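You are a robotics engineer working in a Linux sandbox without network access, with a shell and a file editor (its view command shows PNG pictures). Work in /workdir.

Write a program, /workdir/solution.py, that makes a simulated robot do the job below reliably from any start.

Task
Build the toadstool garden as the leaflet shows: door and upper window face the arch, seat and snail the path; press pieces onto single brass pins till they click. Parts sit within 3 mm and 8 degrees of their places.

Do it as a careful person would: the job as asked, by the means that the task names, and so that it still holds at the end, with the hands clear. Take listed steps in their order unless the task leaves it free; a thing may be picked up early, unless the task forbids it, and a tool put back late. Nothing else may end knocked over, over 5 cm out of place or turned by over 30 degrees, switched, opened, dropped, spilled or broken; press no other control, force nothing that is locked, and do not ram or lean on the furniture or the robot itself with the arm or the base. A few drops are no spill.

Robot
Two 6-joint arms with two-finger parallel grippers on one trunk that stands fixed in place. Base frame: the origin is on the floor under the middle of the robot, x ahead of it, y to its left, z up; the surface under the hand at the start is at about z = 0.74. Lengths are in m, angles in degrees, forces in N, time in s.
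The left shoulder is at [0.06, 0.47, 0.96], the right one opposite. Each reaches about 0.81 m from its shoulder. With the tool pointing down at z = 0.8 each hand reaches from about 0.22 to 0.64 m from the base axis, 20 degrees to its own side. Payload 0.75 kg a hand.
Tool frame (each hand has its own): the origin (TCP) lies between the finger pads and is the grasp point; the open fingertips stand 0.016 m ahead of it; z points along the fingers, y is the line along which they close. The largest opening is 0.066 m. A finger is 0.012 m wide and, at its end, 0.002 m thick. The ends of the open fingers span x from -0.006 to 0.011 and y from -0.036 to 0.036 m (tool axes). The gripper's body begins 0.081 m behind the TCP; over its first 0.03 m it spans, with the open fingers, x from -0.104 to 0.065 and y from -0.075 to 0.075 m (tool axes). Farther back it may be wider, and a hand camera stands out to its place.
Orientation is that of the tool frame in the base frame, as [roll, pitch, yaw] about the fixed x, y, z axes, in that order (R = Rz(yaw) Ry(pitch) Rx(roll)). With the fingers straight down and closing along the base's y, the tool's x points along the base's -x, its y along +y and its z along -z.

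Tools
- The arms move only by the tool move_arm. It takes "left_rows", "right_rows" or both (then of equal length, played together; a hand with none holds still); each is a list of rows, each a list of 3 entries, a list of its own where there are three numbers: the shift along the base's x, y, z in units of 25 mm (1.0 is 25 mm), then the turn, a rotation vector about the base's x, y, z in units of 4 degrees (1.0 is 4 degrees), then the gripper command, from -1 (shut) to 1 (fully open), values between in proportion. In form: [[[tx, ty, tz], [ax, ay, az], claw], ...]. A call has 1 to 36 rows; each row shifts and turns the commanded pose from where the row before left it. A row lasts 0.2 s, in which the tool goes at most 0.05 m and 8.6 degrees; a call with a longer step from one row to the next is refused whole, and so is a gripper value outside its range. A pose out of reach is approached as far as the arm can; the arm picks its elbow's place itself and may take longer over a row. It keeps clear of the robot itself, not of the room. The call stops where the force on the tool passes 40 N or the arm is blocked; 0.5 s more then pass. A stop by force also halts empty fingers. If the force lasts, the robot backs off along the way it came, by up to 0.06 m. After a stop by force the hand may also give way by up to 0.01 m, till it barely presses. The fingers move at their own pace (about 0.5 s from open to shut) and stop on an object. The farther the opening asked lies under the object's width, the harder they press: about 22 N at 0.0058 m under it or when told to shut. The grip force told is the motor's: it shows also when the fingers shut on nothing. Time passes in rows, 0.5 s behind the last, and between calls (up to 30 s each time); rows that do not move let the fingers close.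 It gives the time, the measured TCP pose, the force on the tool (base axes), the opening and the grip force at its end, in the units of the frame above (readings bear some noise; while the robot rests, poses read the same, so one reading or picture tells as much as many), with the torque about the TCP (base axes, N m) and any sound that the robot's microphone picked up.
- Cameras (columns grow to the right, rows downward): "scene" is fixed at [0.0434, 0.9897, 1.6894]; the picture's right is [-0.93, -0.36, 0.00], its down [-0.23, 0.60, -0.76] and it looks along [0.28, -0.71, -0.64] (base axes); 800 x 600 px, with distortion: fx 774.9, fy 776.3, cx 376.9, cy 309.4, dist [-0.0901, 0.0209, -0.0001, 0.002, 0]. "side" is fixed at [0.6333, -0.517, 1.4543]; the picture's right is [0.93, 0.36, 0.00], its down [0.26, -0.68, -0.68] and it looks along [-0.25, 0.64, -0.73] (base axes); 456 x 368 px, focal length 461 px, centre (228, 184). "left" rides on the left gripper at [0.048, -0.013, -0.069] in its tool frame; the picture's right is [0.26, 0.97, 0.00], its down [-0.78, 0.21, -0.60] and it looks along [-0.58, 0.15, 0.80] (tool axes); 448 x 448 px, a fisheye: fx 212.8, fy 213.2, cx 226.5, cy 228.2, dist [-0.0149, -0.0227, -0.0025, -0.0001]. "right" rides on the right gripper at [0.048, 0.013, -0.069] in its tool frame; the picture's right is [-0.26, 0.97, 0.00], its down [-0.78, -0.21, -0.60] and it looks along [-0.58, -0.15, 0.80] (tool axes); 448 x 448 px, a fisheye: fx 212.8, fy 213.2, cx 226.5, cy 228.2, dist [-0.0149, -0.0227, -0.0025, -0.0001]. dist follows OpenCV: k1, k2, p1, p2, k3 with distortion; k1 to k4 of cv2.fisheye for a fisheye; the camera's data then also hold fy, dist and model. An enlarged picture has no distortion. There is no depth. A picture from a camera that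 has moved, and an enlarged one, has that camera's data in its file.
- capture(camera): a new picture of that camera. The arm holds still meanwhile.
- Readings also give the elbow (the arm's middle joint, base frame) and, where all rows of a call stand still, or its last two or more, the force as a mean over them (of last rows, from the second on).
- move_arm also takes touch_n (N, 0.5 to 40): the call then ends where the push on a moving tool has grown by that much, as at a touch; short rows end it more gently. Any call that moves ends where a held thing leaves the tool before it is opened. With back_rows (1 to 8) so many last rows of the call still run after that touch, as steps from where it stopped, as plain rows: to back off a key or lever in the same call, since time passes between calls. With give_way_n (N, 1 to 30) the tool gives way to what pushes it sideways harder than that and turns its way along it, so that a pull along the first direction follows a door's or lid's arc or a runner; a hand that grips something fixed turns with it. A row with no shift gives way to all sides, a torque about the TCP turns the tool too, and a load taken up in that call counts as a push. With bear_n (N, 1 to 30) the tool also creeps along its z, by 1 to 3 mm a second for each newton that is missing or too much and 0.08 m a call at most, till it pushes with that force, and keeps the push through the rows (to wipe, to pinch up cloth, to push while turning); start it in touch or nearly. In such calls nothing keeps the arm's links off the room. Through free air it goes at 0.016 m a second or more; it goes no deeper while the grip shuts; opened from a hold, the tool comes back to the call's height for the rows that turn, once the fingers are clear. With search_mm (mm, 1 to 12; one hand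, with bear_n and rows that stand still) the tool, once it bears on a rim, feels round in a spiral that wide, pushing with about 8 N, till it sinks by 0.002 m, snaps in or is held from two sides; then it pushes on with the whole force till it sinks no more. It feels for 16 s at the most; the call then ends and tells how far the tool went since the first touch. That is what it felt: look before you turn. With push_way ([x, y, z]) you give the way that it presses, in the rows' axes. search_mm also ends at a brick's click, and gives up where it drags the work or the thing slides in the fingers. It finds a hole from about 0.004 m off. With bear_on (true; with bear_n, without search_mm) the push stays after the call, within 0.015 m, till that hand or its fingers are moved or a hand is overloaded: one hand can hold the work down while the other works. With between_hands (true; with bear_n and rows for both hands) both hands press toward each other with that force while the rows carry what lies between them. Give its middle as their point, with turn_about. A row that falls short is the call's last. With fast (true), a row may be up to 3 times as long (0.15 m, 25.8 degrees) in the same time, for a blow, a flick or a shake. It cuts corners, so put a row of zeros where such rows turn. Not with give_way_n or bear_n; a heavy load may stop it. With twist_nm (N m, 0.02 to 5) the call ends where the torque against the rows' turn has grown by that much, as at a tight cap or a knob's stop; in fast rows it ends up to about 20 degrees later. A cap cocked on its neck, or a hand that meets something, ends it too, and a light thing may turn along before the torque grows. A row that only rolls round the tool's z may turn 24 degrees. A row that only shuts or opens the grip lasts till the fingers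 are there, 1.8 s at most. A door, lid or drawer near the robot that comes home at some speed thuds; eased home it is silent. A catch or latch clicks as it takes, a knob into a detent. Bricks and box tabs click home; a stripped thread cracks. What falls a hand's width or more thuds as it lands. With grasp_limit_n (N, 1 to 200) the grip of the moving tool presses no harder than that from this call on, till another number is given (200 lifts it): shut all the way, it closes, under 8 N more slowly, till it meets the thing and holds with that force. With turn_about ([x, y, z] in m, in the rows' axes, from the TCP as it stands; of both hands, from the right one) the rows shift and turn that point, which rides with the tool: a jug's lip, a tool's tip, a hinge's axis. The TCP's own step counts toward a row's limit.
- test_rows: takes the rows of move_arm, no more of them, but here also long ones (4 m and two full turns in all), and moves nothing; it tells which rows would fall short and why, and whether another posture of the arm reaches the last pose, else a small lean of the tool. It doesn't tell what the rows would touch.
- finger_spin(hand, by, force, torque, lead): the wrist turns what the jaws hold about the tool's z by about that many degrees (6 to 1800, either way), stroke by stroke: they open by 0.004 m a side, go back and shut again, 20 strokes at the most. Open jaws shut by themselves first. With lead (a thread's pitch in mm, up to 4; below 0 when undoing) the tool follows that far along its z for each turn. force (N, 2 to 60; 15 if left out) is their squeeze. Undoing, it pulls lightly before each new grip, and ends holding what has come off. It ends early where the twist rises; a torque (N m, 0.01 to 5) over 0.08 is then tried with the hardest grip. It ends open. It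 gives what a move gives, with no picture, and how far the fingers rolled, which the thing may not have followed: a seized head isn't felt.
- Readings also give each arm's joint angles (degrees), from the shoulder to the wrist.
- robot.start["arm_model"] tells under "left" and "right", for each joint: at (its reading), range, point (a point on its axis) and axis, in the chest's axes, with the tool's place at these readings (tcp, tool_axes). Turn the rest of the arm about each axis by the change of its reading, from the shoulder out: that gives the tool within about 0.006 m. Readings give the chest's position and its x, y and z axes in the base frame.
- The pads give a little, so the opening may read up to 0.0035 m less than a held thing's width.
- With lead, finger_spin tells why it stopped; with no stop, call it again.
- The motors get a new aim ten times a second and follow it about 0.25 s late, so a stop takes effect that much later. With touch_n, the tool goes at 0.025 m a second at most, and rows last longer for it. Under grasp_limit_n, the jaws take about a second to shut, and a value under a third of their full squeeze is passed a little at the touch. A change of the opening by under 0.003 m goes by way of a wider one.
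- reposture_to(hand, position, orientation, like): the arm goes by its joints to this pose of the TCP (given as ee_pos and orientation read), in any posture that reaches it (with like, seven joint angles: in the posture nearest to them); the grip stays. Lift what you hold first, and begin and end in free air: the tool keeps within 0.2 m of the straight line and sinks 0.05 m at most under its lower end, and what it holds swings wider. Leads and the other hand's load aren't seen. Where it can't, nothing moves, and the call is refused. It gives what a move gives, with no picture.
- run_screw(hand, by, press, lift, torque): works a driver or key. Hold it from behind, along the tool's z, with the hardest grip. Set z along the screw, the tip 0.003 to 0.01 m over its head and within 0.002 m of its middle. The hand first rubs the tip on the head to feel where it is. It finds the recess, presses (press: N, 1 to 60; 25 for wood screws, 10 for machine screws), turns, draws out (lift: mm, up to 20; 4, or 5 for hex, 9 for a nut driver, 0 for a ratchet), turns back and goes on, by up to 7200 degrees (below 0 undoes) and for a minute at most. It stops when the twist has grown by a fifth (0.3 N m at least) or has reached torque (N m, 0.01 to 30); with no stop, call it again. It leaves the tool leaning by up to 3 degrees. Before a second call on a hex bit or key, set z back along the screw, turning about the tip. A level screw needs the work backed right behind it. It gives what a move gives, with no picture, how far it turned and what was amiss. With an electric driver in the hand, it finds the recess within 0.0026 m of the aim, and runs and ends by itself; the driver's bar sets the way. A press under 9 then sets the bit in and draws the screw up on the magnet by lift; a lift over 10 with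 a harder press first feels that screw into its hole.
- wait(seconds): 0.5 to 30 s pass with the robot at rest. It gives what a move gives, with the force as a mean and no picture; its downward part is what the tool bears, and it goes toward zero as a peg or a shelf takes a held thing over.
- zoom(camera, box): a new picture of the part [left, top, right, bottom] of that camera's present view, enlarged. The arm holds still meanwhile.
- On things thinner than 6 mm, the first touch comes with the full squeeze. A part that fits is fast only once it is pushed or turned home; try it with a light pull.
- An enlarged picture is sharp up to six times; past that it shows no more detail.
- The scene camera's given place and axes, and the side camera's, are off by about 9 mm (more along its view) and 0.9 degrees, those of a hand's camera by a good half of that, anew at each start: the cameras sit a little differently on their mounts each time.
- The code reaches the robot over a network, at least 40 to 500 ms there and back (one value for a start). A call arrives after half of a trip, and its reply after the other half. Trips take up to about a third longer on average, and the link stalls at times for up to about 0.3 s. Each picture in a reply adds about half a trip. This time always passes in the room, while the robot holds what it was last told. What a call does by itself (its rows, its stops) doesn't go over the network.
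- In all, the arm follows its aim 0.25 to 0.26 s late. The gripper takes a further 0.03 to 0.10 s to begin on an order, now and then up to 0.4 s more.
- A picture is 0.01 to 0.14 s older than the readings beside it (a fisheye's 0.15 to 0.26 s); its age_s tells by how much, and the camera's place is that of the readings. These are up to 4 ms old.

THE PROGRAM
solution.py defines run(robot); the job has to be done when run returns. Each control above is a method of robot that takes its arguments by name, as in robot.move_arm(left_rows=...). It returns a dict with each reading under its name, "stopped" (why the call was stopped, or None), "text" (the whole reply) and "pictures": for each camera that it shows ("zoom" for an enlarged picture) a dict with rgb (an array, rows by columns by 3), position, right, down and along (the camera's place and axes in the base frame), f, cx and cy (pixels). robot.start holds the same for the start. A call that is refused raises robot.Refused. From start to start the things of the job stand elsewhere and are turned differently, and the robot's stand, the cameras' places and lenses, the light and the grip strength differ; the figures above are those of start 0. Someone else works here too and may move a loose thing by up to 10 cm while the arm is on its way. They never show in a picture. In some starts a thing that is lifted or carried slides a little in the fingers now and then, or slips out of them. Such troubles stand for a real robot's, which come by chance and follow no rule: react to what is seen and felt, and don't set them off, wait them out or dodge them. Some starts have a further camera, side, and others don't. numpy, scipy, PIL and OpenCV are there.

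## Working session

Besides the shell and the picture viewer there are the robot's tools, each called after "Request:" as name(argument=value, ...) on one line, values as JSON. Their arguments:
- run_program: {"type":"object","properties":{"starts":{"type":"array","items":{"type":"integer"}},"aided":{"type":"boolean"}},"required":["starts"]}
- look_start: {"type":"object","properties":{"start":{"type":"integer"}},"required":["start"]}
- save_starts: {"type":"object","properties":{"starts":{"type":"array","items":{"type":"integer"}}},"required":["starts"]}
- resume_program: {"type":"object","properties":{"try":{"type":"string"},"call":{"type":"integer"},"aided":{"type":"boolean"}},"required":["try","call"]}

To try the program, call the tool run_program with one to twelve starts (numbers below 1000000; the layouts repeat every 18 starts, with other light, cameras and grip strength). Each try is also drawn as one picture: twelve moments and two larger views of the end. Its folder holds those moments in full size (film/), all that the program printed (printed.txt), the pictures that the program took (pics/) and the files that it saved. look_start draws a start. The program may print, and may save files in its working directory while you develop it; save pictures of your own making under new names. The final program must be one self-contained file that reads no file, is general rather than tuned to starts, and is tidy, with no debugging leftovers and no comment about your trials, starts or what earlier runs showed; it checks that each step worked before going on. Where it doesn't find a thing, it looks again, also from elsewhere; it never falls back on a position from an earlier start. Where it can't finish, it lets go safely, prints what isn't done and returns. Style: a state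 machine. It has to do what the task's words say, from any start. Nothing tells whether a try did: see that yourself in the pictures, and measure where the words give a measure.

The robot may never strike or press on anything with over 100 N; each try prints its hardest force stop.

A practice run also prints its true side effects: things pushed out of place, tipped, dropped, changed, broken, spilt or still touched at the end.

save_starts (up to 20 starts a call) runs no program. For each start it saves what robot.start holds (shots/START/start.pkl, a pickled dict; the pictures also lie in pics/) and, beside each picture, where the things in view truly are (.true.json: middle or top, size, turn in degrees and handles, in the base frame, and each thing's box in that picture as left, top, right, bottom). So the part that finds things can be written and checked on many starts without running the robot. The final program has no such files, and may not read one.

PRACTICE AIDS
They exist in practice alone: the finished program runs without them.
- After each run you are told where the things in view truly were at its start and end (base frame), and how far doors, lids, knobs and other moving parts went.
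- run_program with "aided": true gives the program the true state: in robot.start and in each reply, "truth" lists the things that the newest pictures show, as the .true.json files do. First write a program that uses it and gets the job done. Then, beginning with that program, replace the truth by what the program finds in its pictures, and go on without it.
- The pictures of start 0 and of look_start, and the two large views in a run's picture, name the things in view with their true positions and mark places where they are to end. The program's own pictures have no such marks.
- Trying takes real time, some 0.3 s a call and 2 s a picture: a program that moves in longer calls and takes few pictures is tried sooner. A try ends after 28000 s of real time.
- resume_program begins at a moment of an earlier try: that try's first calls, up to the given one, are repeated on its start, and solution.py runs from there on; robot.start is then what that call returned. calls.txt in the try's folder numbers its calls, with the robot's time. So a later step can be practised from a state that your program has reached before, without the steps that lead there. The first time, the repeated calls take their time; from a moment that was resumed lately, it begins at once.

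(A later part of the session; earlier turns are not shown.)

```bash
cd /workdir && ls -la . src dev runs && cat src/b_geometry.py && cat dev/e_kin.py dev/head.py
```

```text
.:
total 44
drwxr-xr-x  8 agent agent 4096 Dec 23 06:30 .
drwxr-xr-x 22 root  root  4096 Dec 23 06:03 ..
drwxr-xr-x  2 agent agent 4096 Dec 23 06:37 dev
drwxr-xr-x  2 agent agent 4096 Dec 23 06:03 pics
drwxr-xr-x 15 agent agent 4096 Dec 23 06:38 runs
drwxr-xr-x 20 agent agent 4096 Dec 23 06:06 shots
-rw-r--r--  1 agent agent 5978 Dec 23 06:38 solution.py
drwxr-xr-x  2 agent agent 4096 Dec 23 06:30 src
drwxr-xr-x  3 agent agent 4096 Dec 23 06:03 start0

dev:
total 119592
drwxr-xr-x 2 agent agent     4096 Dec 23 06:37 .
drwxr-xr-x 8 agent agent     4096 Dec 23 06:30 ..
-rw-r--r-- 1 agent agent    67806 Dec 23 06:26 arm1.pkl
-rw-r--r-- 1 agent agent     1836 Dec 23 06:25 arm1.py
-rw-r--r-- 1 agent agent     2254 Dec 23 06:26 arm2.py
-rw-r--r-- 1 agent agent     1330 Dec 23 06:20 base0.py
-rw-r--r-- 1 agent agent     1519 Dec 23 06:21 base1.py
-rw-r--r-- 1 agent agent     3289 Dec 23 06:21 base2.py
-rw-r--r-- 1 agent agent     3021 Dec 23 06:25 base3.py
-rw-r--r-- 1 agent agent     2409 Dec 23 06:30 e_kin.py
-rw-r--r-- 1 agent agent     1834 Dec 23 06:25 efit.py
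-rw-r--r-- 1 agent agent     2214 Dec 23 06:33 fric.py
-rw-r--r-- 1 agent agent      557 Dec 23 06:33 fric2.py
-rw-r--r-- 1 agent agent     1574 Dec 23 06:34 fric3.py
-rw-r--r-- 1 agent agent     1010 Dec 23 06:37 fric4.py
-rw-r--r-- 1 agent agent      372 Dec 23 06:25 gauge.pkl
-rw-r--r-- 1 agent agent      151 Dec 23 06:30 head.py
-rw-r--r-- 1 agent agent     4115 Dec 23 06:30 k2.py
-rw-r--r-- 1 agent agent     2156 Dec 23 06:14 kin.py
-rw-r--r-- 1 agent agent   842350 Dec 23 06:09 leaf_a.png
-rw-r--r-- 1 agent agent   930028 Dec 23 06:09 leaf_b.png
-rw-r--r-- 1 agent agent  5126020 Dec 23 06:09 leaf_full.png
-rw-r--r-- 1 agent agent  4195187 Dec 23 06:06 m0.png
-rw-r--r-- 1 agent agent  4409647 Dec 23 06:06 m1.png
-rw-r--r-- 1 agent agent  4359330 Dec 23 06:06 m2.png
-rw-r--r-- 1 agent agent 60871623 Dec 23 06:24 pics1.pkl
-rw-r--r-- 1 agent agent 38177949 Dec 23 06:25 pics2.pkl
-rw-r--r-- 1 agent agent      891 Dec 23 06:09 rect.py
-rw-r--r-- 1 agent agent  3299981 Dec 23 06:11 tops.png
-rw-r--r-- 1 agent agent    75089 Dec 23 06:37 v.png

runs:
total 60
drwxr-xr-x 15 agent agent 4096 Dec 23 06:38 .
drwxr-xr-x  8 agent agent 4096 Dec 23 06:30 ..
drwxr-xr-x  4 agent agent 4096 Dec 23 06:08 002_start4
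drwxr-xr-x  4 agent agent 4096 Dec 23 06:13 003_start0
drwxr-xr-x  4 agent agent 4096 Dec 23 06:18 004_start0
drwxr-xr-x  4 agent agent 4096 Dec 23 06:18 004_start10
drwxr-xr-x  4 agent agent 4096 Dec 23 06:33 005_start18
drwxr-xr-x  4 agent agent 4096 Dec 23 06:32 005_start19
drwxr-xr-x  4 agent agent 4096 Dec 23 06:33 005_start20
drwxr-xr-x  4 agent agent 4096 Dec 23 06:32 005_start21
drwxr-xr-x  4 agent agent 4096 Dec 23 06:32 005_start22
drwxr-xr-x  4 agent agent 4096 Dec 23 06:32 005_start23
drwxr-xr-x  4 agent agent 4096 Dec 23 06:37 006_start18
drwxr-xr-x  4 agent agent 4096 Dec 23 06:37 006_start19
drwxr-xr-x  4 agent agent 4096 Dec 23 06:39 007_start18

src:
total 12
drwxr-xr-x 2 agent agent 4096 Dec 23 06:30 .
drwxr-xr-x 8 agent agent 4096 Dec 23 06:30 ..
-rw-r--r-- 1 agent agent 1555 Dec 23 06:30 b_geometry.py
# ---------------------------------------------------------------- geometry

def rot(vector):
    return cv2.Rodrigues(np.asarray(vector, float))[0]


def rot_log(matrix):
    return Rotation.from_matrix(matrix).as_rotvec()


def pose(position=(0, 0, 0), turn=None):
    matrix = np.eye(4)
    matrix[:3, 3] = position
    if turn is not None:
        matrix[:3, :3] = turn
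    return matrix


def upright(x, y, z, yaw=0.0):
    return pose((x, y, z), rot((0, 0, yaw)))


def inv(matrix):
    return pose(-matrix[:3, :3].T @ matrix[:3, 3], matrix[:3, :3].T)


def apply(matrix, points):
    return np.asarray(points, float) @ matrix[:3, :3].T + matrix[:3, 3]


def nudged(matrix, step):
    """The pose shifted by step[:3] and turned about its own origin by step[3:]."""
    return pose(matrix[:3, 3] + step[:3], rot(step[3:]) @ matrix[:3, :3])


def raised(matrix, height):
    return pose(matrix[:3, 3] + (0, 0, height), matrix[:3, :3])


def gap(start, end):
    """The step that nudges one pose into another."""
    return np.r_[end[:3, 3] - start[:3, 3], rot_log(end[:3, :3] @ start[:3, :3].T)]


def yaw_of(matrix):
    return math.atan2(matrix[1, 0] - matrix[0, 1], matrix[0, 0] + matrix[1, 1])


def lean_of(matrix):
    return math.acos(np.clip(matrix[2, 2], -1, 1))


def wrap(angle, period=2 * math.pi):
    return (angle + period / 2) % period - period / 2


def hand_axes(heading, tilt):
    """Tool axes with the fingers leaning towards the heading and the camera trailing."""
    return rot((0, 0, heading)) @ rot((0, math.pi - tilt, 0))


class Kin:
    def __init__(self, robot, side):
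        self.robot, self.side = robot, side
        model = robot.start["arm_model"][side]
        points = np.array(model["point"])
        self.shoulder = points[1] + (0, 0, round(robot.start["chest position"][2], 3))
        self.upper, self.fore = norm(points[3] - points[1]), norm(points[5] - points[3])
        self.hand = norm(model["tcp"] - points[5])
        s = 1 if side == "right" else -1
        self.signs = np.array([s, 1, 1, s, 1, s])
        self.crook = math.atan2(norm((points[3] - points[1])[:2]), (points[3] - points[1])[2]) - model["at"][1] * DEG
    def frames(self, q):
        waist = rot((0, 0, q[0]))
        elbow = self.shoulder + waist @ (math.sin(q[1] + self.crook), 0, math.cos(q[1] + self.crook)) * self.upper
        fore = waist @ rot((0, q[1] + q[2] - math.pi / 2, 0)) @ rot((q[3], 0, 0))
        wrist = elbow + fore[:, 0] * self.fore
        hand = fore @ rot((0, q[4], 0)) @ rot((q[5], 0, 0)) @ rot((0, math.pi / 2, 0))
        axes = np.array([(0, 0, 1), waist[:, 1], waist[:, 1], fore[:, 0], fore[:, 1], hand[:, 2]])
        return pose(wrist + hand[:, 2] * self.hand, hand), axes, np.array([self.shoulder, self.shoulder, elbow, wrist, wrist, wrist])
    def forward(self, q): return self.frames(q)[0]
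    def jacobian(self, q):
        tool, axes, points = self.frames(q)
        return np.c_[np.cross(axes, tool[:3, 3] - points), axes].T
    def inverse(self, tool):
        x, y, z = tool[:3, 3] - tool[:3, 2] * self.hand - self.shoulder
        out = math.hypot(x, y)
        cosine = (out * out + z * z - self.upper ** 2 - self.fore ** 2) / (2 * self.upper * self.fore)
        if cosine > 1: return None
        bend = math.acos(cosine)
        q0 = math.atan2(y, x)
        q1 = math.atan2(out, z) - math.atan2(self.fore * math.sin(bend), self.upper + self.fore * cosine) - self.crook
        q2 = bend + self.crook
        m = (rot((0, 0, q0)) @ rot((0, q1 + q2 - math.pi / 2, 0))).T @ tool[:3, :3] @ rot((0, -math.pi / 2, 0))
        return np.array([q0, q1, q2, math.atan2(m[1, 0], -m[2, 0]), math.acos(np.clip(m[0, 0], -1, 1)), math.atan2(m[0, 1], m[0, 2])])
    def read(self, r):
        return pose(r[self.side + '_ee_pos'], Rotation.from_euler('xyz', r[self.side + '_orientation'], degrees=True).as_matrix())
    def angles(self, r): return np.delete(r[self.side + '_joint angles'], 2) * DEG * self.signs
import math, pickle, time
import cv2
import numpy as np
from numpy.linalg import norm
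from scipy.spatial.transform import Rotation
DEG = math.pi / 180
```

View /workdir/dev/leaf_full.png

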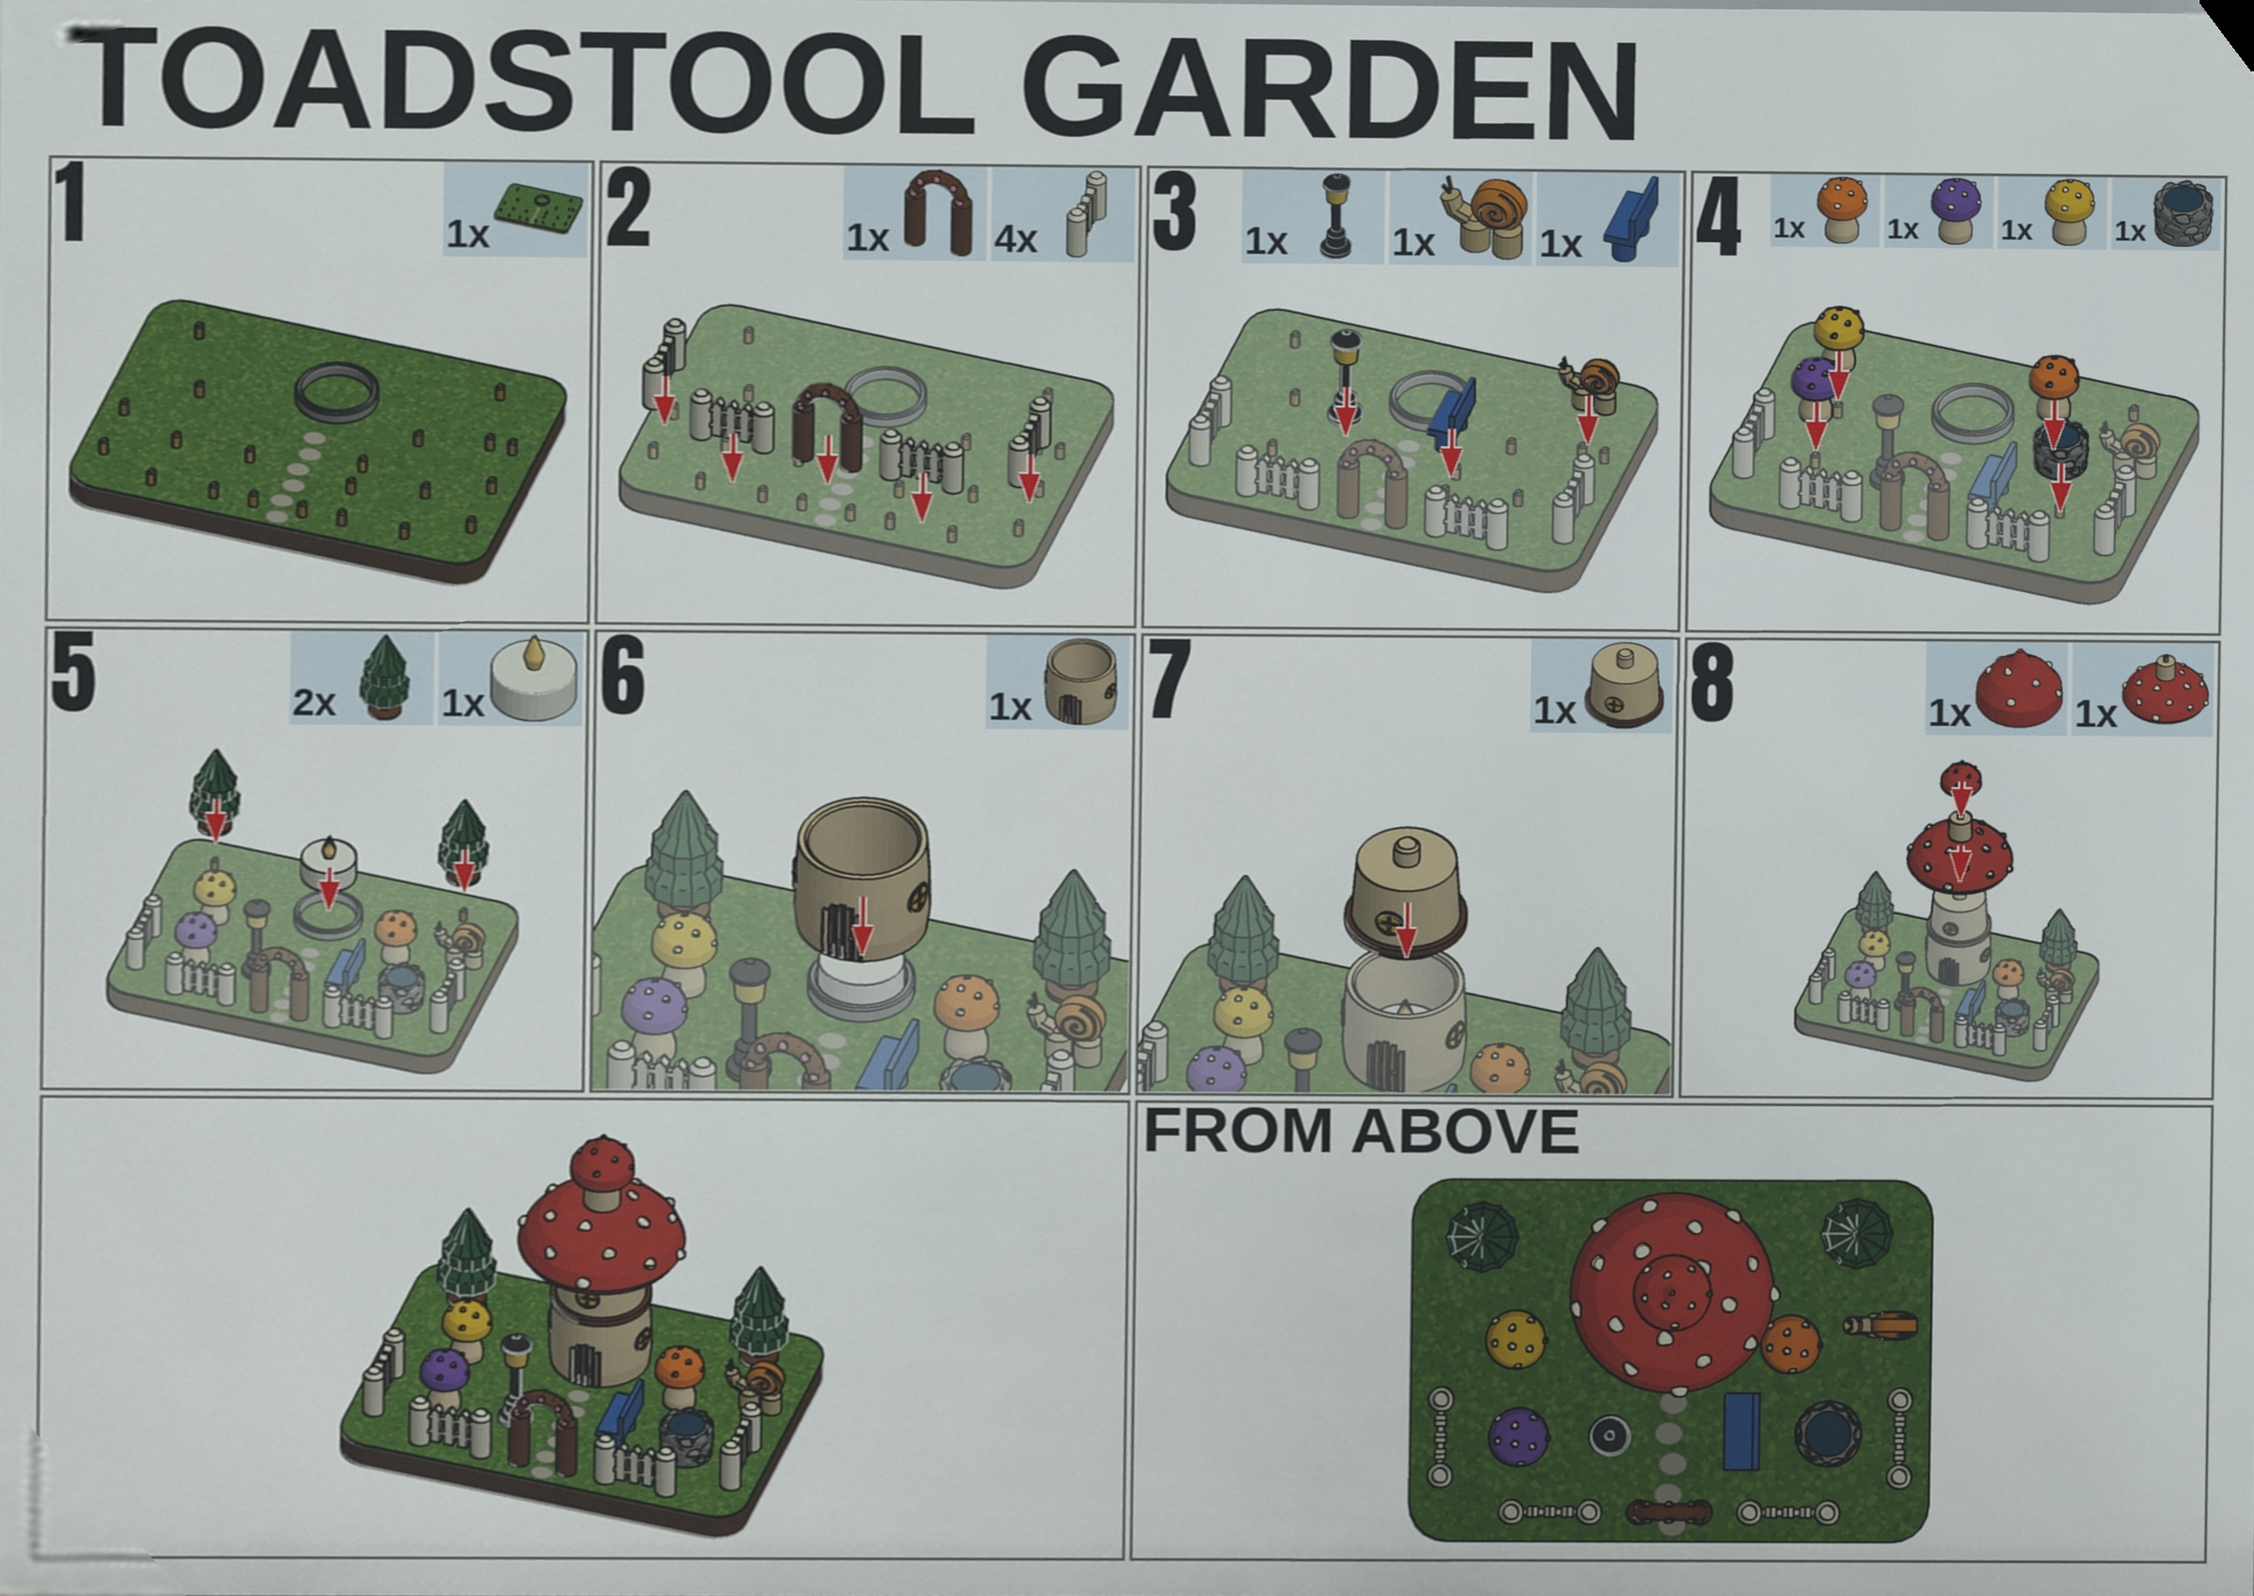

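View /workdir/start0/pics/000_scene.png

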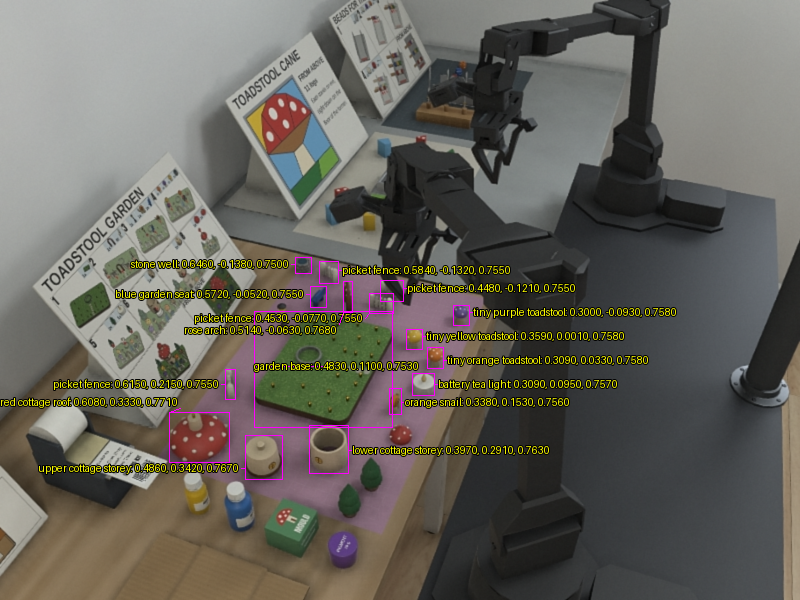

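```bash
cd /workdir && for f in kin base1 base2 base3 efit arm1 arm2; do echo "#### $f"; cat dev/$f.py; done
```

```text
#### kin
import numpy as np, cv2
from scipy.spatial.transform import Rotation as Rot
def rv(v): return cv2.Rodrigues(np.asarray(v,float).reshape(3,1))[0]
def logr(R): return Rot.from_matrix(R).as_rotvec()
def rpy(o): return Rot.from_euler('xyz',o,degrees=True).as_matrix()
def toolR(az,tilt=0,roll=0):
    # fingers lean towards az by tilt; camera trails
    R0=np.diag([-1.,1,-1])
    return rv([0,0,np.radians(az)])@rv([0,-np.radians(tilt),0])@R0@rv([0,0,np.radians(roll)])
class Arm:
    def __init__(s,robot,side):
        s.robot=robot; s.side=side; s.r=robot.start
        s.p=np.array(s.r[side+'_ee_pos']); s.R=rpy(s.r[side+'_orientation']); s.claw=1
    def meas(s): return np.array(s.r[s.side+'_ee_pos']), rpy(s.r[s.side+'_orientation'])
    def rows(s,p,R,step=0.03,ang=7,hold=0):
        d=np.array(p)-s.p; w=np.degrees(logr(R@s.R.T))
        n=int(max(1,np.ceil(np.linalg.norm(d)/step),np.ceil(np.linalg.norm(w)/ang)))
        s.p=np.array(p,float); s.R=R
        return [[list(map(float,d/n/0.025)),list(map(float,w/n/4)),s.claw]]*n+[[[0,0,0],[0,0,0],s.claw]]*hold
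    def go(s,p,R=None,step=0.03,hold=0,**kw):
        rows=s.rows(p,s.R if R is None else R,step,hold=hold)
        for i in range(0,len(rows),36):
            s.r=s.robot.move_arm(**{s.side+'_rows':rows[i:i+36]},**kw)
        return s.r
    def rep(s,tag=''):
        p,R=s.meas()
        print(tag,s.side,'t',s.r['clock'],'err',np.round((p-s.p)*1000,1),np.round(np.degrees(logr(R@s.R.T)),1),'F',s.r[s.side+'_ft_force'],s.r[s.side+'_joint angles'],s.r['stopped'])
def proj(c,P):
    X=(np.array(P,float)-c['position'])@np.array([c['right'],c['down'],c['along']]).T
    if c.get('model')=='fisheye':
        r=np.hypot(X[...,0],X[...,1])+1e-12; th=np.arctan2(r,X[...,2]); k=c['dist']; t2=th*th
        g=th*(1+t2*(k[0]+t2*(k[1]+t2*(k[2]+t2*k[3]))))/r; x=X[...,0]*g; y=X[...,1]*g
    else:
        x=X[...,0]/X[...,2]; y=X[...,1]/X[...,2]
        if c.get('model')=='radial':
            k1,k2,p1,p2,k3=c['dist']; r2=x*x+y*y; g=1+k1*r2+k2*r2*r2
            x,y=x*g+2*p1*x*y+p2*(r2+2*x*x), y*g+p1*(r2+2*y*y)+2*p2*x*y
    return np.stack([c['cx']+c['f']*x,c['cy']+c.get('fy',c['f'])*y],-1)
#### base1
import sys; sys.path.insert(0,'dev')
from kin import *
import json, pickle
from scipy.optimize import least_squares
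# SIFT + bundle: reference map from fixed camera, poses of hand pictures
PINS=np.array([(-86,58),(-70,10),(-69.5,-35),(-105,-17),(-105,-53),(-73,-70),(-37,-70),(-14,-70.5),(14,-70.5),(36,-71),(72,-71),(-27.5,-35),(33,-24),(33,-44),(72,-35),(56,6.5),(94,15),(107,15),(105.5,-19.5),(105.5,-55.5),(86,58)],float)
def T(R,p):
    M=np.eye(4); M[:3,:3]=R; M[:3,3]=p; return M
def campose(c):
    R=np.array([c['right'],c['down'],c['along']]).T; u,_,vt=np.linalg.svd(R)
    return T(u@vt,c['position'])
def Kof(c): return np.array([[c['f'],0,c['cx']],[0,c['f'],c['cy']],[0,0,1]])
S=0.25e-3
def rectify(c,Tbc,pad=0):
    M=np.linalg.inv(Tbc)
    A=np.array([[S,0,-0.12-pad],[0,-S,0.085+pad],[0,0,1]])
    H=Kof(c)@M[:3][:,[0,1,3]]@A
    return cv2.warpPerspective(c['rgb'],H,(int((0.24+2*pad)/S),int((0.17+2*pad)/S)),flags=cv2.WARP_INVERSE_MAP|cv2.INTER_CUBIC),H,A
if __name__=='__main__':
    out=[]
    for s in (0,10):
        st,log=pickle.load(open(f'runs/004_start{s}/log.pkl','rb'))
        t=st['truth']; t=t['things'] if isinstance(t,dict) else t
        b=[x for x in t if x['name']=='garden base'][0]
        Twb=T(rv([0,0,np.radians(b['yaw'])]),b['centre'][:2]+[0.756])
        row=[]
        for l in (log[0],log[2],log[7]):
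            row.append(rectify(l[5],np.linalg.inv(Twb)@campose(l[5]),0.02)[0][::2,::2,::-1])
        out.append(np.hstack(row))
    cv2.imwrite('dev/v.png',np.vstack(out))
#### base2
import sys; sys.path.insert(0,'dev')
from base1 import *
import time
def feat(im):
    f=im.astype(np.float32)+4
    green=((f[...,1]>1.15*f[...,0])&(f[...,1]>1.3*f[...,2])).astype(np.uint8)
    green=cv2.morphologyEx(green,cv2.MORPH_CLOSE,np.ones((3,3)))
    green=cv2.erode(green,np.ones((7,7))).astype(np.float32)
    g=np.log(f[...,0]+f[...,1])
    a=cv2.GaussianBlur(g,(0,0),1.0)
    m=cv2.GaussianBlur(a*green,(0,0),10)/(cv2.GaussianBlur(green,(0,0),10)+1e-3)
    return (a-m)*green,green
sift=cv2.SIFT_create(contrastThreshold=0.02)
def sf(F,m):
    k,d=sift.detectAndCompute(np.clip(128+F*500,0,255).astype(np.uint8),m.astype(np.uint8)); return np.float32([x.pt for x in k]),d
def pnp(c,X,uv,Tbc):
    M=np.linalg.inv(Tbc)
    def res(p):
        Y=X@(rv(p[:3])@M[:3,:3]).T+M[:3,3]+p[3:]
        return (Y[:,:2]/Y[:,2:]*c['f']+[c['cx'],c['cy']]-uv).ravel()
    r=least_squares(res,np.zeros(6),loss='soft_l1',f_scale=0.5,x_scale=[1,1,1,.1,.1,.1]); p=r.x
    return np.linalg.inv(T(rv(p[:3])@M[:3,:3],M[:3,3]+p[3:])),np.median(np.abs(r.fun))
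def ph(H,p): return cv2.perspectiveTransform(np.float64(p)[None],H)[0]
def coarse(c,Tbc,ref):
    im,H,A=rectify(c,Tbc,0.04); F,m=feat(im); k,d=sf(F,m)
    mm=[a for a,b in cv2.BFMatcher().knnMatch(d,ref[3],2) if a.distance<0.8*b.distance]
    p=k[[a.queryIdx for a in mm]]; q=ref[2][[a.trainIdx for a in mm]]
    Hh,inl=cv2.findHomography(p,q,cv2.RANSAC,3); inl=inl.ravel()>0
    X=np.c_[q[inl,0]*S-0.12,0.085-q[inl,1]*S,np.zeros(inl.sum())]
    return pnp(c,X,ph(H,p[inl]),Tbc)[0],inl.sum()
def match(c,Tbc,ref,R=6):
    im,H,A=rectify(c,Tbc); F,m=feat(im); P=[];Q=[]
    for y in range(24,680-24,20):
        for x in range(24,960-24,20):
            if m[y-16:y+16,x-16:x+16].mean()<0.9 or ref[1][y-16:y+16,x-16:x+16].mean()<0.9: continue
            r=cv2.matchTemplate(ref[0][y-16-R:y+16+R,x-16-R:x+16+R],F[y-16:y+16,x-16:x+16],cv2.TM_CCOEFF_NORMED)
            _,v,_,(i,j)=cv2.minMaxLoc(r)
            if v<0.6 or not(0<i<2*R and 0<j<2*R): continue
            dx=(r[j,i-1]-r[j,i+1])/(2*(r[j,i-1]+r[j,i+1]-2*v)); dy=(r[j-1,i]-r[j+1,i])/(2*(r[j-1,i]+r[j+1,i]-2*v))
            P.append((x,y)); Q.append((x+i-R+dx,y+j-R+dy))
    q=np.array(Q); return np.c_[q[:,0]*S-0.12,0.085-q[:,1]*S,np.zeros(len(q))],ph(H,P)
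def mkref(F,m): return (F,m)+sf(F,m)
if __name__=='__main__':
    pics=[]
    for s in (0,10):
        st,log=pickle.load(open(f'runs/004_start{s}/log.pkl','rb'))
        t=st['truth']; t=t['things'] if isinstance(t,dict) else t
        b=[x for x in t if x['name']=='garden base'][0]
        Twb=T(rv([0,0,np.radians(b['yaw'])]),b['centre'][:2]+[0.756])
        for i,l in enumerate(log):
            if l[0] in('base','pose','fine'): pics.append([s,i,l[5],np.linalg.inv(Twb)@campose(l[5])])
    c,Tbc=pics[0][2:]
    Tbc=T(np.eye(3),[0.0105,0.004,0])@Tbc
    ref=mkref(*feat(rectify(c,Tbc)[0]))
    for p in pics:
        t=time.time()
        try:
            p[3],n=coarse(p[2],p[3],ref)
            for it in range(2):
                X,uv=match(p[2],p[3],ref); p[3],e=pnp(p[2],X,uv,p[3])
            print(p[0],p[1],n,len(X),round(e,2),round(time.time()-t,1),end=' | ')
            p.append((X,uv))
        except Exception as ex: print(p[0],p[1],'fail',repr(ex)[:50])
    pickle.dump(pics,open('dev/pics1.pkl','wb'))
#### base3
import sys; sys.path.insert(0,'dev')
from efit import *
pics=[p for p in pickle.load(open('dev/pics1.pkl','rb')) if p[1]<31]
# homography of the reference
def warp(h,X):
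    x,y=X[:,0],X[:,1]; w=1+h[2]*x+h[3]*y
    return np.c_[(x*(1+h[0])+h[1]*y)/w,(y*(1-h[0])+h[1]*x)/w,0*x]
h=np.zeros(4)
for it in range(3):
    A=np.zeros((4,4)); b=np.zeros(4)
    for p in pics:
        c=p[2]; X,uv=p[4]; p[3],e=pnp(c,warp(h,X),uv,p[3]); M=np.linalg.inv(p[3])
        f=lambda q: (pj(c,T(rv(q[:3])@M[:3,:3],M[:3,3]+q[3:6]),warp(h+q[6:],X))-uv).ravel()
        r=f(np.zeros(10)); J=np.array([(f(d*1e-6)-r)/1e-6 for d in np.eye(10)]).T
        w=1/(1+(r/0.4)**2); Hs=J.T@(J*w[:,None]); g=J.T@(w*r)
        K=Hs[6:,:6]@np.linalg.inv(Hs[:6,:6]); A+=Hs[6:,6:]-K@Hs[:6,6:]; b+=g[6:]-K@g[:6]
    h-=np.linalg.solve(A,b); print(h)
for p in pics:
    X,uv=p[4]; p[4]=(warp(h,X),uv); p[3],e=pnp(p[2],*p[4],p[3])
def fitshape(fn,x0,pics,Rs=(8,4,2,2),keep=None,thr=8):
    x=np.array(x0,float)
    for R in Rs:
        obs=[]
        for p in pics:
            c=p[2]; M=np.linalg.inv(p[3]); img=c.setdefault('fl',cv2.GaussianBlur(c['rgb'].astype(np.float32),(0,0),0.6))
            for j,V in enumerate(fn(x)):
                if (V@M[2,:3]+M[2,3]).min()<0.02: continue
                a,b,t,q,n=samples(c,M,V)
                if len(q)<3: continue
                d,g,ci,co=edges(img,q,n,R); ok=g>thr
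                if keep: ok&=keep(j,ci,co,V[a],V[b])
                obs.append((c,M,j,a[ok],b[ok],t[ok,None],(q+n*d[:,None])[ok],n[ok]))
        def res(x):
            Vs=fn(x)
            return np.concatenate([((pj(c,M,Vs[j][a]*(1-t)+Vs[j][b]*t)-q)*n).sum(1) for c,M,j,a,b,t,q,n in obs])
        r=least_squares(res,x,loss='cauchy',f_scale=R/6,max_nfev=8); x=r.x
    return x,np.median(np.abs(r.fun)),len(r.fun)
isg=lambda c:(c[:,1]>1.15*c[:,0])&(c[:,1]>1.3*c[:,2])
def fn(x): return [slab(x[0],x[1],x[2],x[6],x[6])@rv([0,0,x[5]]).T+[x[3]/1000,x[4]/1000,0]]
x,e,n=fitshape(fn,[240,170,16,0,0,0,0],pics,(12,6,3,2),lambda j,ci,co,a,b:isg(ci)&~isg(co)&(co[:,0]>co[:,1]*1.1)); print(x,e,n)
sc=410/(x[0]+x[1]); G=np.linalg.inv(T(rv([0,0,x[5]]),[x[3]/1000,x[4]/1000,0]))
for p in pics: p[3]=G@p[3]; p[3][:3,3]*=sc
np.set_printoptions(precision=2,suppress=True,linewidth=150)
hand=[p for p in pics if p[1]>3]
for P in PINS:
    fn=lambda x:[lathe([(x[2],0),(x[2],x[3]),(x[2]-1.2,x[3]+1.2)],x[0],x[1])]
    print(*fitshape(fn,[*P,2.5,8.5],hand,(6,4,2,2),lambda j,ci,co,a,b:isg(co)&(ci[:,2]<0.5*ci[:,0])))
for P in [(0,-6),(2,-20.5),(0,-35),(2,-49),(0,-63),(2,-77)]:
    fn=lambda x:[lathe([(1000,0)])*[x[2]/1000,x[3]/1000,0]+[x[0]/1000,x[1]/1000,0]]
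    print(*fitshape(fn,[*P,6,5],hand,(8,4,2,2),lambda j,ci,co,a,b:isg(co)&(ci[:,2]>0.7*ci[:,0])&(ci[:,0]>70)))
fn=lambda x:[lathe([(x[2],0),(x[3],x[4])],x[0],x[1],48)]
print(*fitshape(fn,[1,31,23,23,7],hand,(8,4,2,2),lambda j,ci,co,a,b:isg(co)&(ci[:,2]>0.7*ci[:,0])))
for p in pics: p[2].pop('fl',0)
pickle.dump(pics,open('dev/pics2.pkl','wb')); pickle.dump((h,G,sc),open('dev/gauge.pkl','wb'))
#### efit
import sys; sys.path.insert(0,'dev')
from base2 import *
from scipy.ndimage import map_coordinates
from scipy.spatial import ConvexHull
def lathe(prof,x=0,y=0,n=32,ph=0):
    a=np.arange(n)*2*np.pi/n+ph
    return np.vstack([np.c_[x+r*np.cos(a),y+r*np.sin(a),np.full(n,z)] for r,z in prof])/1000
def slab(w,h,r,z0,z1,n=12):
    P=[]
    for k,(sx,sy) in enumerate([(1,1),(-1,1),(-1,-1),(1,-1)]):
        a=(k+np.arange(n+1)/n)*np.pi/2
        P.append(np.c_[sx*(w/2-r)+r*np.cos(a),sy*(h/2-r)+r*np.sin(a)])
    P=np.vstack(P)
    return np.vstack([np.c_[P,np.full(len(P),z)] for z in (z0,z1)])/1000
def pj(c,M,V):
    Y=V@M[:3,:3].T+M[:3,3]
    return Y[:,:2]/np.maximum(Y[:,2:],1e-3)*c['f']+[c['cx'],c['cy']]
def samples(c,M,V,step=3):
    uv=pj(c,M,V); h=cv2.convexHull(uv.astype(np.float32),returnPoints=False).ravel()
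    h2=np.roll(h,-1); e=uv[h2]-uv[h]; L=np.hypot(*e.T); cum=np.r_[0,np.cumsum(L)]
    s=np.arange(0.5,cum[-1],max(step,cum[-1]/600)); k=np.searchsorted(cum,s)-1; t=(s-cum[k])/L[k]
    n=np.c_[e[k,1],-e[k,0]]/L[k,None]
    p=pj(c,M,V[h[k]]*(1-t[:,None])+V[h2[k]]*t[:,None])
    H,W=c['rgb'].shape[:2]; ok=(p[:,0]>6)&(p[:,0]<W-7)&(p[:,1]>6)&(p[:,1]<H-7)
    return h[k][ok],h2[k][ok],t[ok],p[ok],n[ok]
def profile(img,p,n,R):
    s=np.arange(-R,R+.01,0.5); q=(p[:,None]+n[:,None]*s[None,:,None]).astype(np.float32)
    return cv2.remap(img,q[...,0],q[...,1],cv2.INTER_LINEAR,borderMode=cv2.BORDER_REPLICATE),s
def edges(img,p,n,R):
    pr,s=profile(img,p,n,R+2)
    g=np.linalg.norm(pr[:,2:]-pr[:,:-2],axis=2); s=s[1:-1]
    k=np.argmax((g*np.exp(-(s/R)**2/2))[:,2:-2],1)+2; i=np.arange(len(p))
    k=k-1+np.argmax(np.stack([g[i,k-1],g[i,k],g[i,k+1]],1),1)
    a,b,d=g[i,k-1],g[i,k],g[i,k+1]
    return s[k]+0.5*np.clip((a-d)/(2*(a+d-2*b)-1e-6),-1,1),b,pr[i,np.maximum(k+1-4,0)],pr[i,np.minimum(k+5,pr.shape[1]-1)]
#### arm1
import sys; sys.path.insert(0,'dev')
from efit import *
np.set_printoptions(precision=2,suppress=True,linewidth=170)
J=[0,1,3,4,5,6]
def fk(m,q,full=False):
    M=np.eye(4); ax=[];pt=[]
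    for j,a in zip(J,q):
        w=np.array(m['axis'][j]); w=w/np.linalg.norm(w); p=np.array(m['point'][j])+[0,0,0.96]
        ax.append(M[:3,:3]@w); pt.append(M[:3,:3]@p+M[:3,3])
        R=rv(w*np.radians(a-m['at'][j])); M=M@T(R,p-R@p)
    u,_,vt=np.linalg.svd(np.array(m['tool_axes']).T)
    M=M@T(u@vt,np.array(m['tcp'])+[0,0,0.96])
    return (M,np.array(ax),np.array(pt)) if full else M
def diff(A,B): return np.r_[(A[:3,3]-B[:3,3])*1000,np.degrees(logr(A[:3,:3]@B[:3,:3].T))]
def load():
    h,G,sc=pickle.load(open('dev/gauge.pkl','rb'))
    def warp(h,X):
        x,y=X[:,0],X[:,1]; w=1+h[2]*x+h[3]*y
        return np.c_[(x*(1+h[0])+h[1]*y)/w,(y*(1-h[0])+h[1]*x)/w,0*x]
    D={}
    for s,side in((0,'left'),(10,'right')):
        st,log=pickle.load(open(f'runs/004_start{s}/log.pkl','rb')); m=st['arm_model'][side]; rows=[]
        for p in pickle.load(open('dev/pics1.pkl','rb')):
            if p[0]!=s or p[1]<4: continue
            X,uv=p[4]; Tb=G@pnp(p[2],warp(h,X),uv,p[3])[0]; Tb[:3,3]*=sc*1.001
            l=log[p[1]]; r=l[2]
            q=np.array(r[side+'_joint angles'])[J]
            Tt=T(rpy(r[side+'_orientation']),r[side+'_ee_pos'])
            rows.append(dict(Tb=Tb,Tc=campose(p[2]),q=q,Tt=Tt,cmd=T(l[4],l[3])))
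        D[s]=(m,rows)
    return D
if __name__=='__main__':
    D=load(); pickle.dump(D,open('dev/arm1.pkl','wb'))
    for s,b in((0,(.483,.11,-89)),(10,(.482,-.088,-90))):
        m,rows=D[s]; Twb=T(rv([0,0,np.radians(b[2])]),[b[0],b[1],0.758])
        for r in rows[:26:4]+rows[26:]:
            print(diff(Twb@r['Tb'],r['Tc']), diff(fk(m,r['q']),r['Tt'])[:3], (np.linalg.inv(r['Tt'])@r['Tc'])[:3,3]*1000)
#### arm2
import sys; sys.path.insert(0,'dev')
from arm1 import *
D=pickle.load(open('dev/arm1.pkl','rb'))
def ik(m,Tt,q):
    q=np.array(q,float)
    for i in range(6):
        M,ax,pt=fk(m,q,True)
        Jm=np.c_[np.cross(ax,M[:3,3]-pt),ax].T
        q=q+np.degrees(np.linalg.solve(Jm,np.r_[Tt[:3,3]-M[:3,3],logr(Tt[:3,:3]@M[:3,:3].T)]))
    return q
def tw(x): return T(rv(np.radians(x[3:])),np.array(x[:3])/1000)
if __name__=='__main__':
  for s,b in((0,(.483,.11,-89)),(10,(.482,-.088,-90))):
    m,rows=D[s]
    Ms=[np.linalg.inv(fk(m,r['q']))@r['Tc'] for r in rows]
    mount=T(Rot.from_matrix([M[:3,:3] for M in Ms]).mean().as_matrix(),np.mean([M[:3,3] for M in Ms],0)); print(mount[:3,3]*1000,mount[:3,:3].T.round(4).tolist())
    for r in rows:
        r['qc']=ik(m,r['Tc']@np.linalg.inv(mount),r['q']); r['qt']=ik(m,r['Tt'],r['q']); r['qcmd']=ik(m,r['cmd'],r['q'])
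        M,ax,pt=fk(m,r['q'],True)
        c=M[:3,3]-0.13*M[:3,2]
        g=np.array([0,0,-9.8])
        tau=np.array([ax[j]@(np.cross(c-pt[j],g)*1.0+(j<3)*np.cross((pt[2]+pt[4])/2-pt[j],g)*0.8+(j<2)*np.cross((pt[2]+pt[1])/2-pt[j],g)*0.8) for j in range(6)])
        r['tau']=tau
    print('qc-q sd',np.std([r['qc']-r['q'] for r in rows],0),'qt-q',np.std([r['qt']-r['q'] for r in rows],0))
    for key in ('q','qc','qt'):
      for mode in range(3):
        def res(x):
            Twb=T(rv([0,0,np.radians(b[2]+x[2])]),[b[0]+x[0]/1000,b[1]+x[1]/1000,0.758+x[3]/1000])
            o=[]
            for i,r in enumerate(rows):
                sg=np.tanh((r['qc']-rows[max(i-1,0)]['qc'])/0.3)
                q=r[key]+x[4:10]+(mode>0)*x[16:22]*r['tau']+(mode>1)*x[22:28]*sg
                o.append(diff(Twb@r['Tb'],fk(m,q)@mount@tw(x[10:16]))*[1,1,1,3,3,3])
            return np.r_[np.ravel(o)/0.3,x/np.array([.4,.4,.3,3]+[3]*6+[4,4,4,.5,.5,.5]+[.5]*12)]
        r=least_squares(res,np.zeros(28)); x=r.x
        e=r.fun[:-28].reshape(-1,6)*0.3/[1,1,1,3,3,3]
        print(key,mode,'rms',e[:26].std(0),e[26:].std(0),'z',x[3].round(1),'off',x[4:10],'mount',x[10:16],x[16:22] if mode else '',x[22:] if mode>1 else '')
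    for i,r in enumerate(rows[:40]):
        if i: print(r['qc']-r['qcmd'],np.sign(r['qc']-rows[i-1]['qc']).astype(int) if i<27 else r['qc']-rows[i-1]['qc']) if s==0 else 0
```

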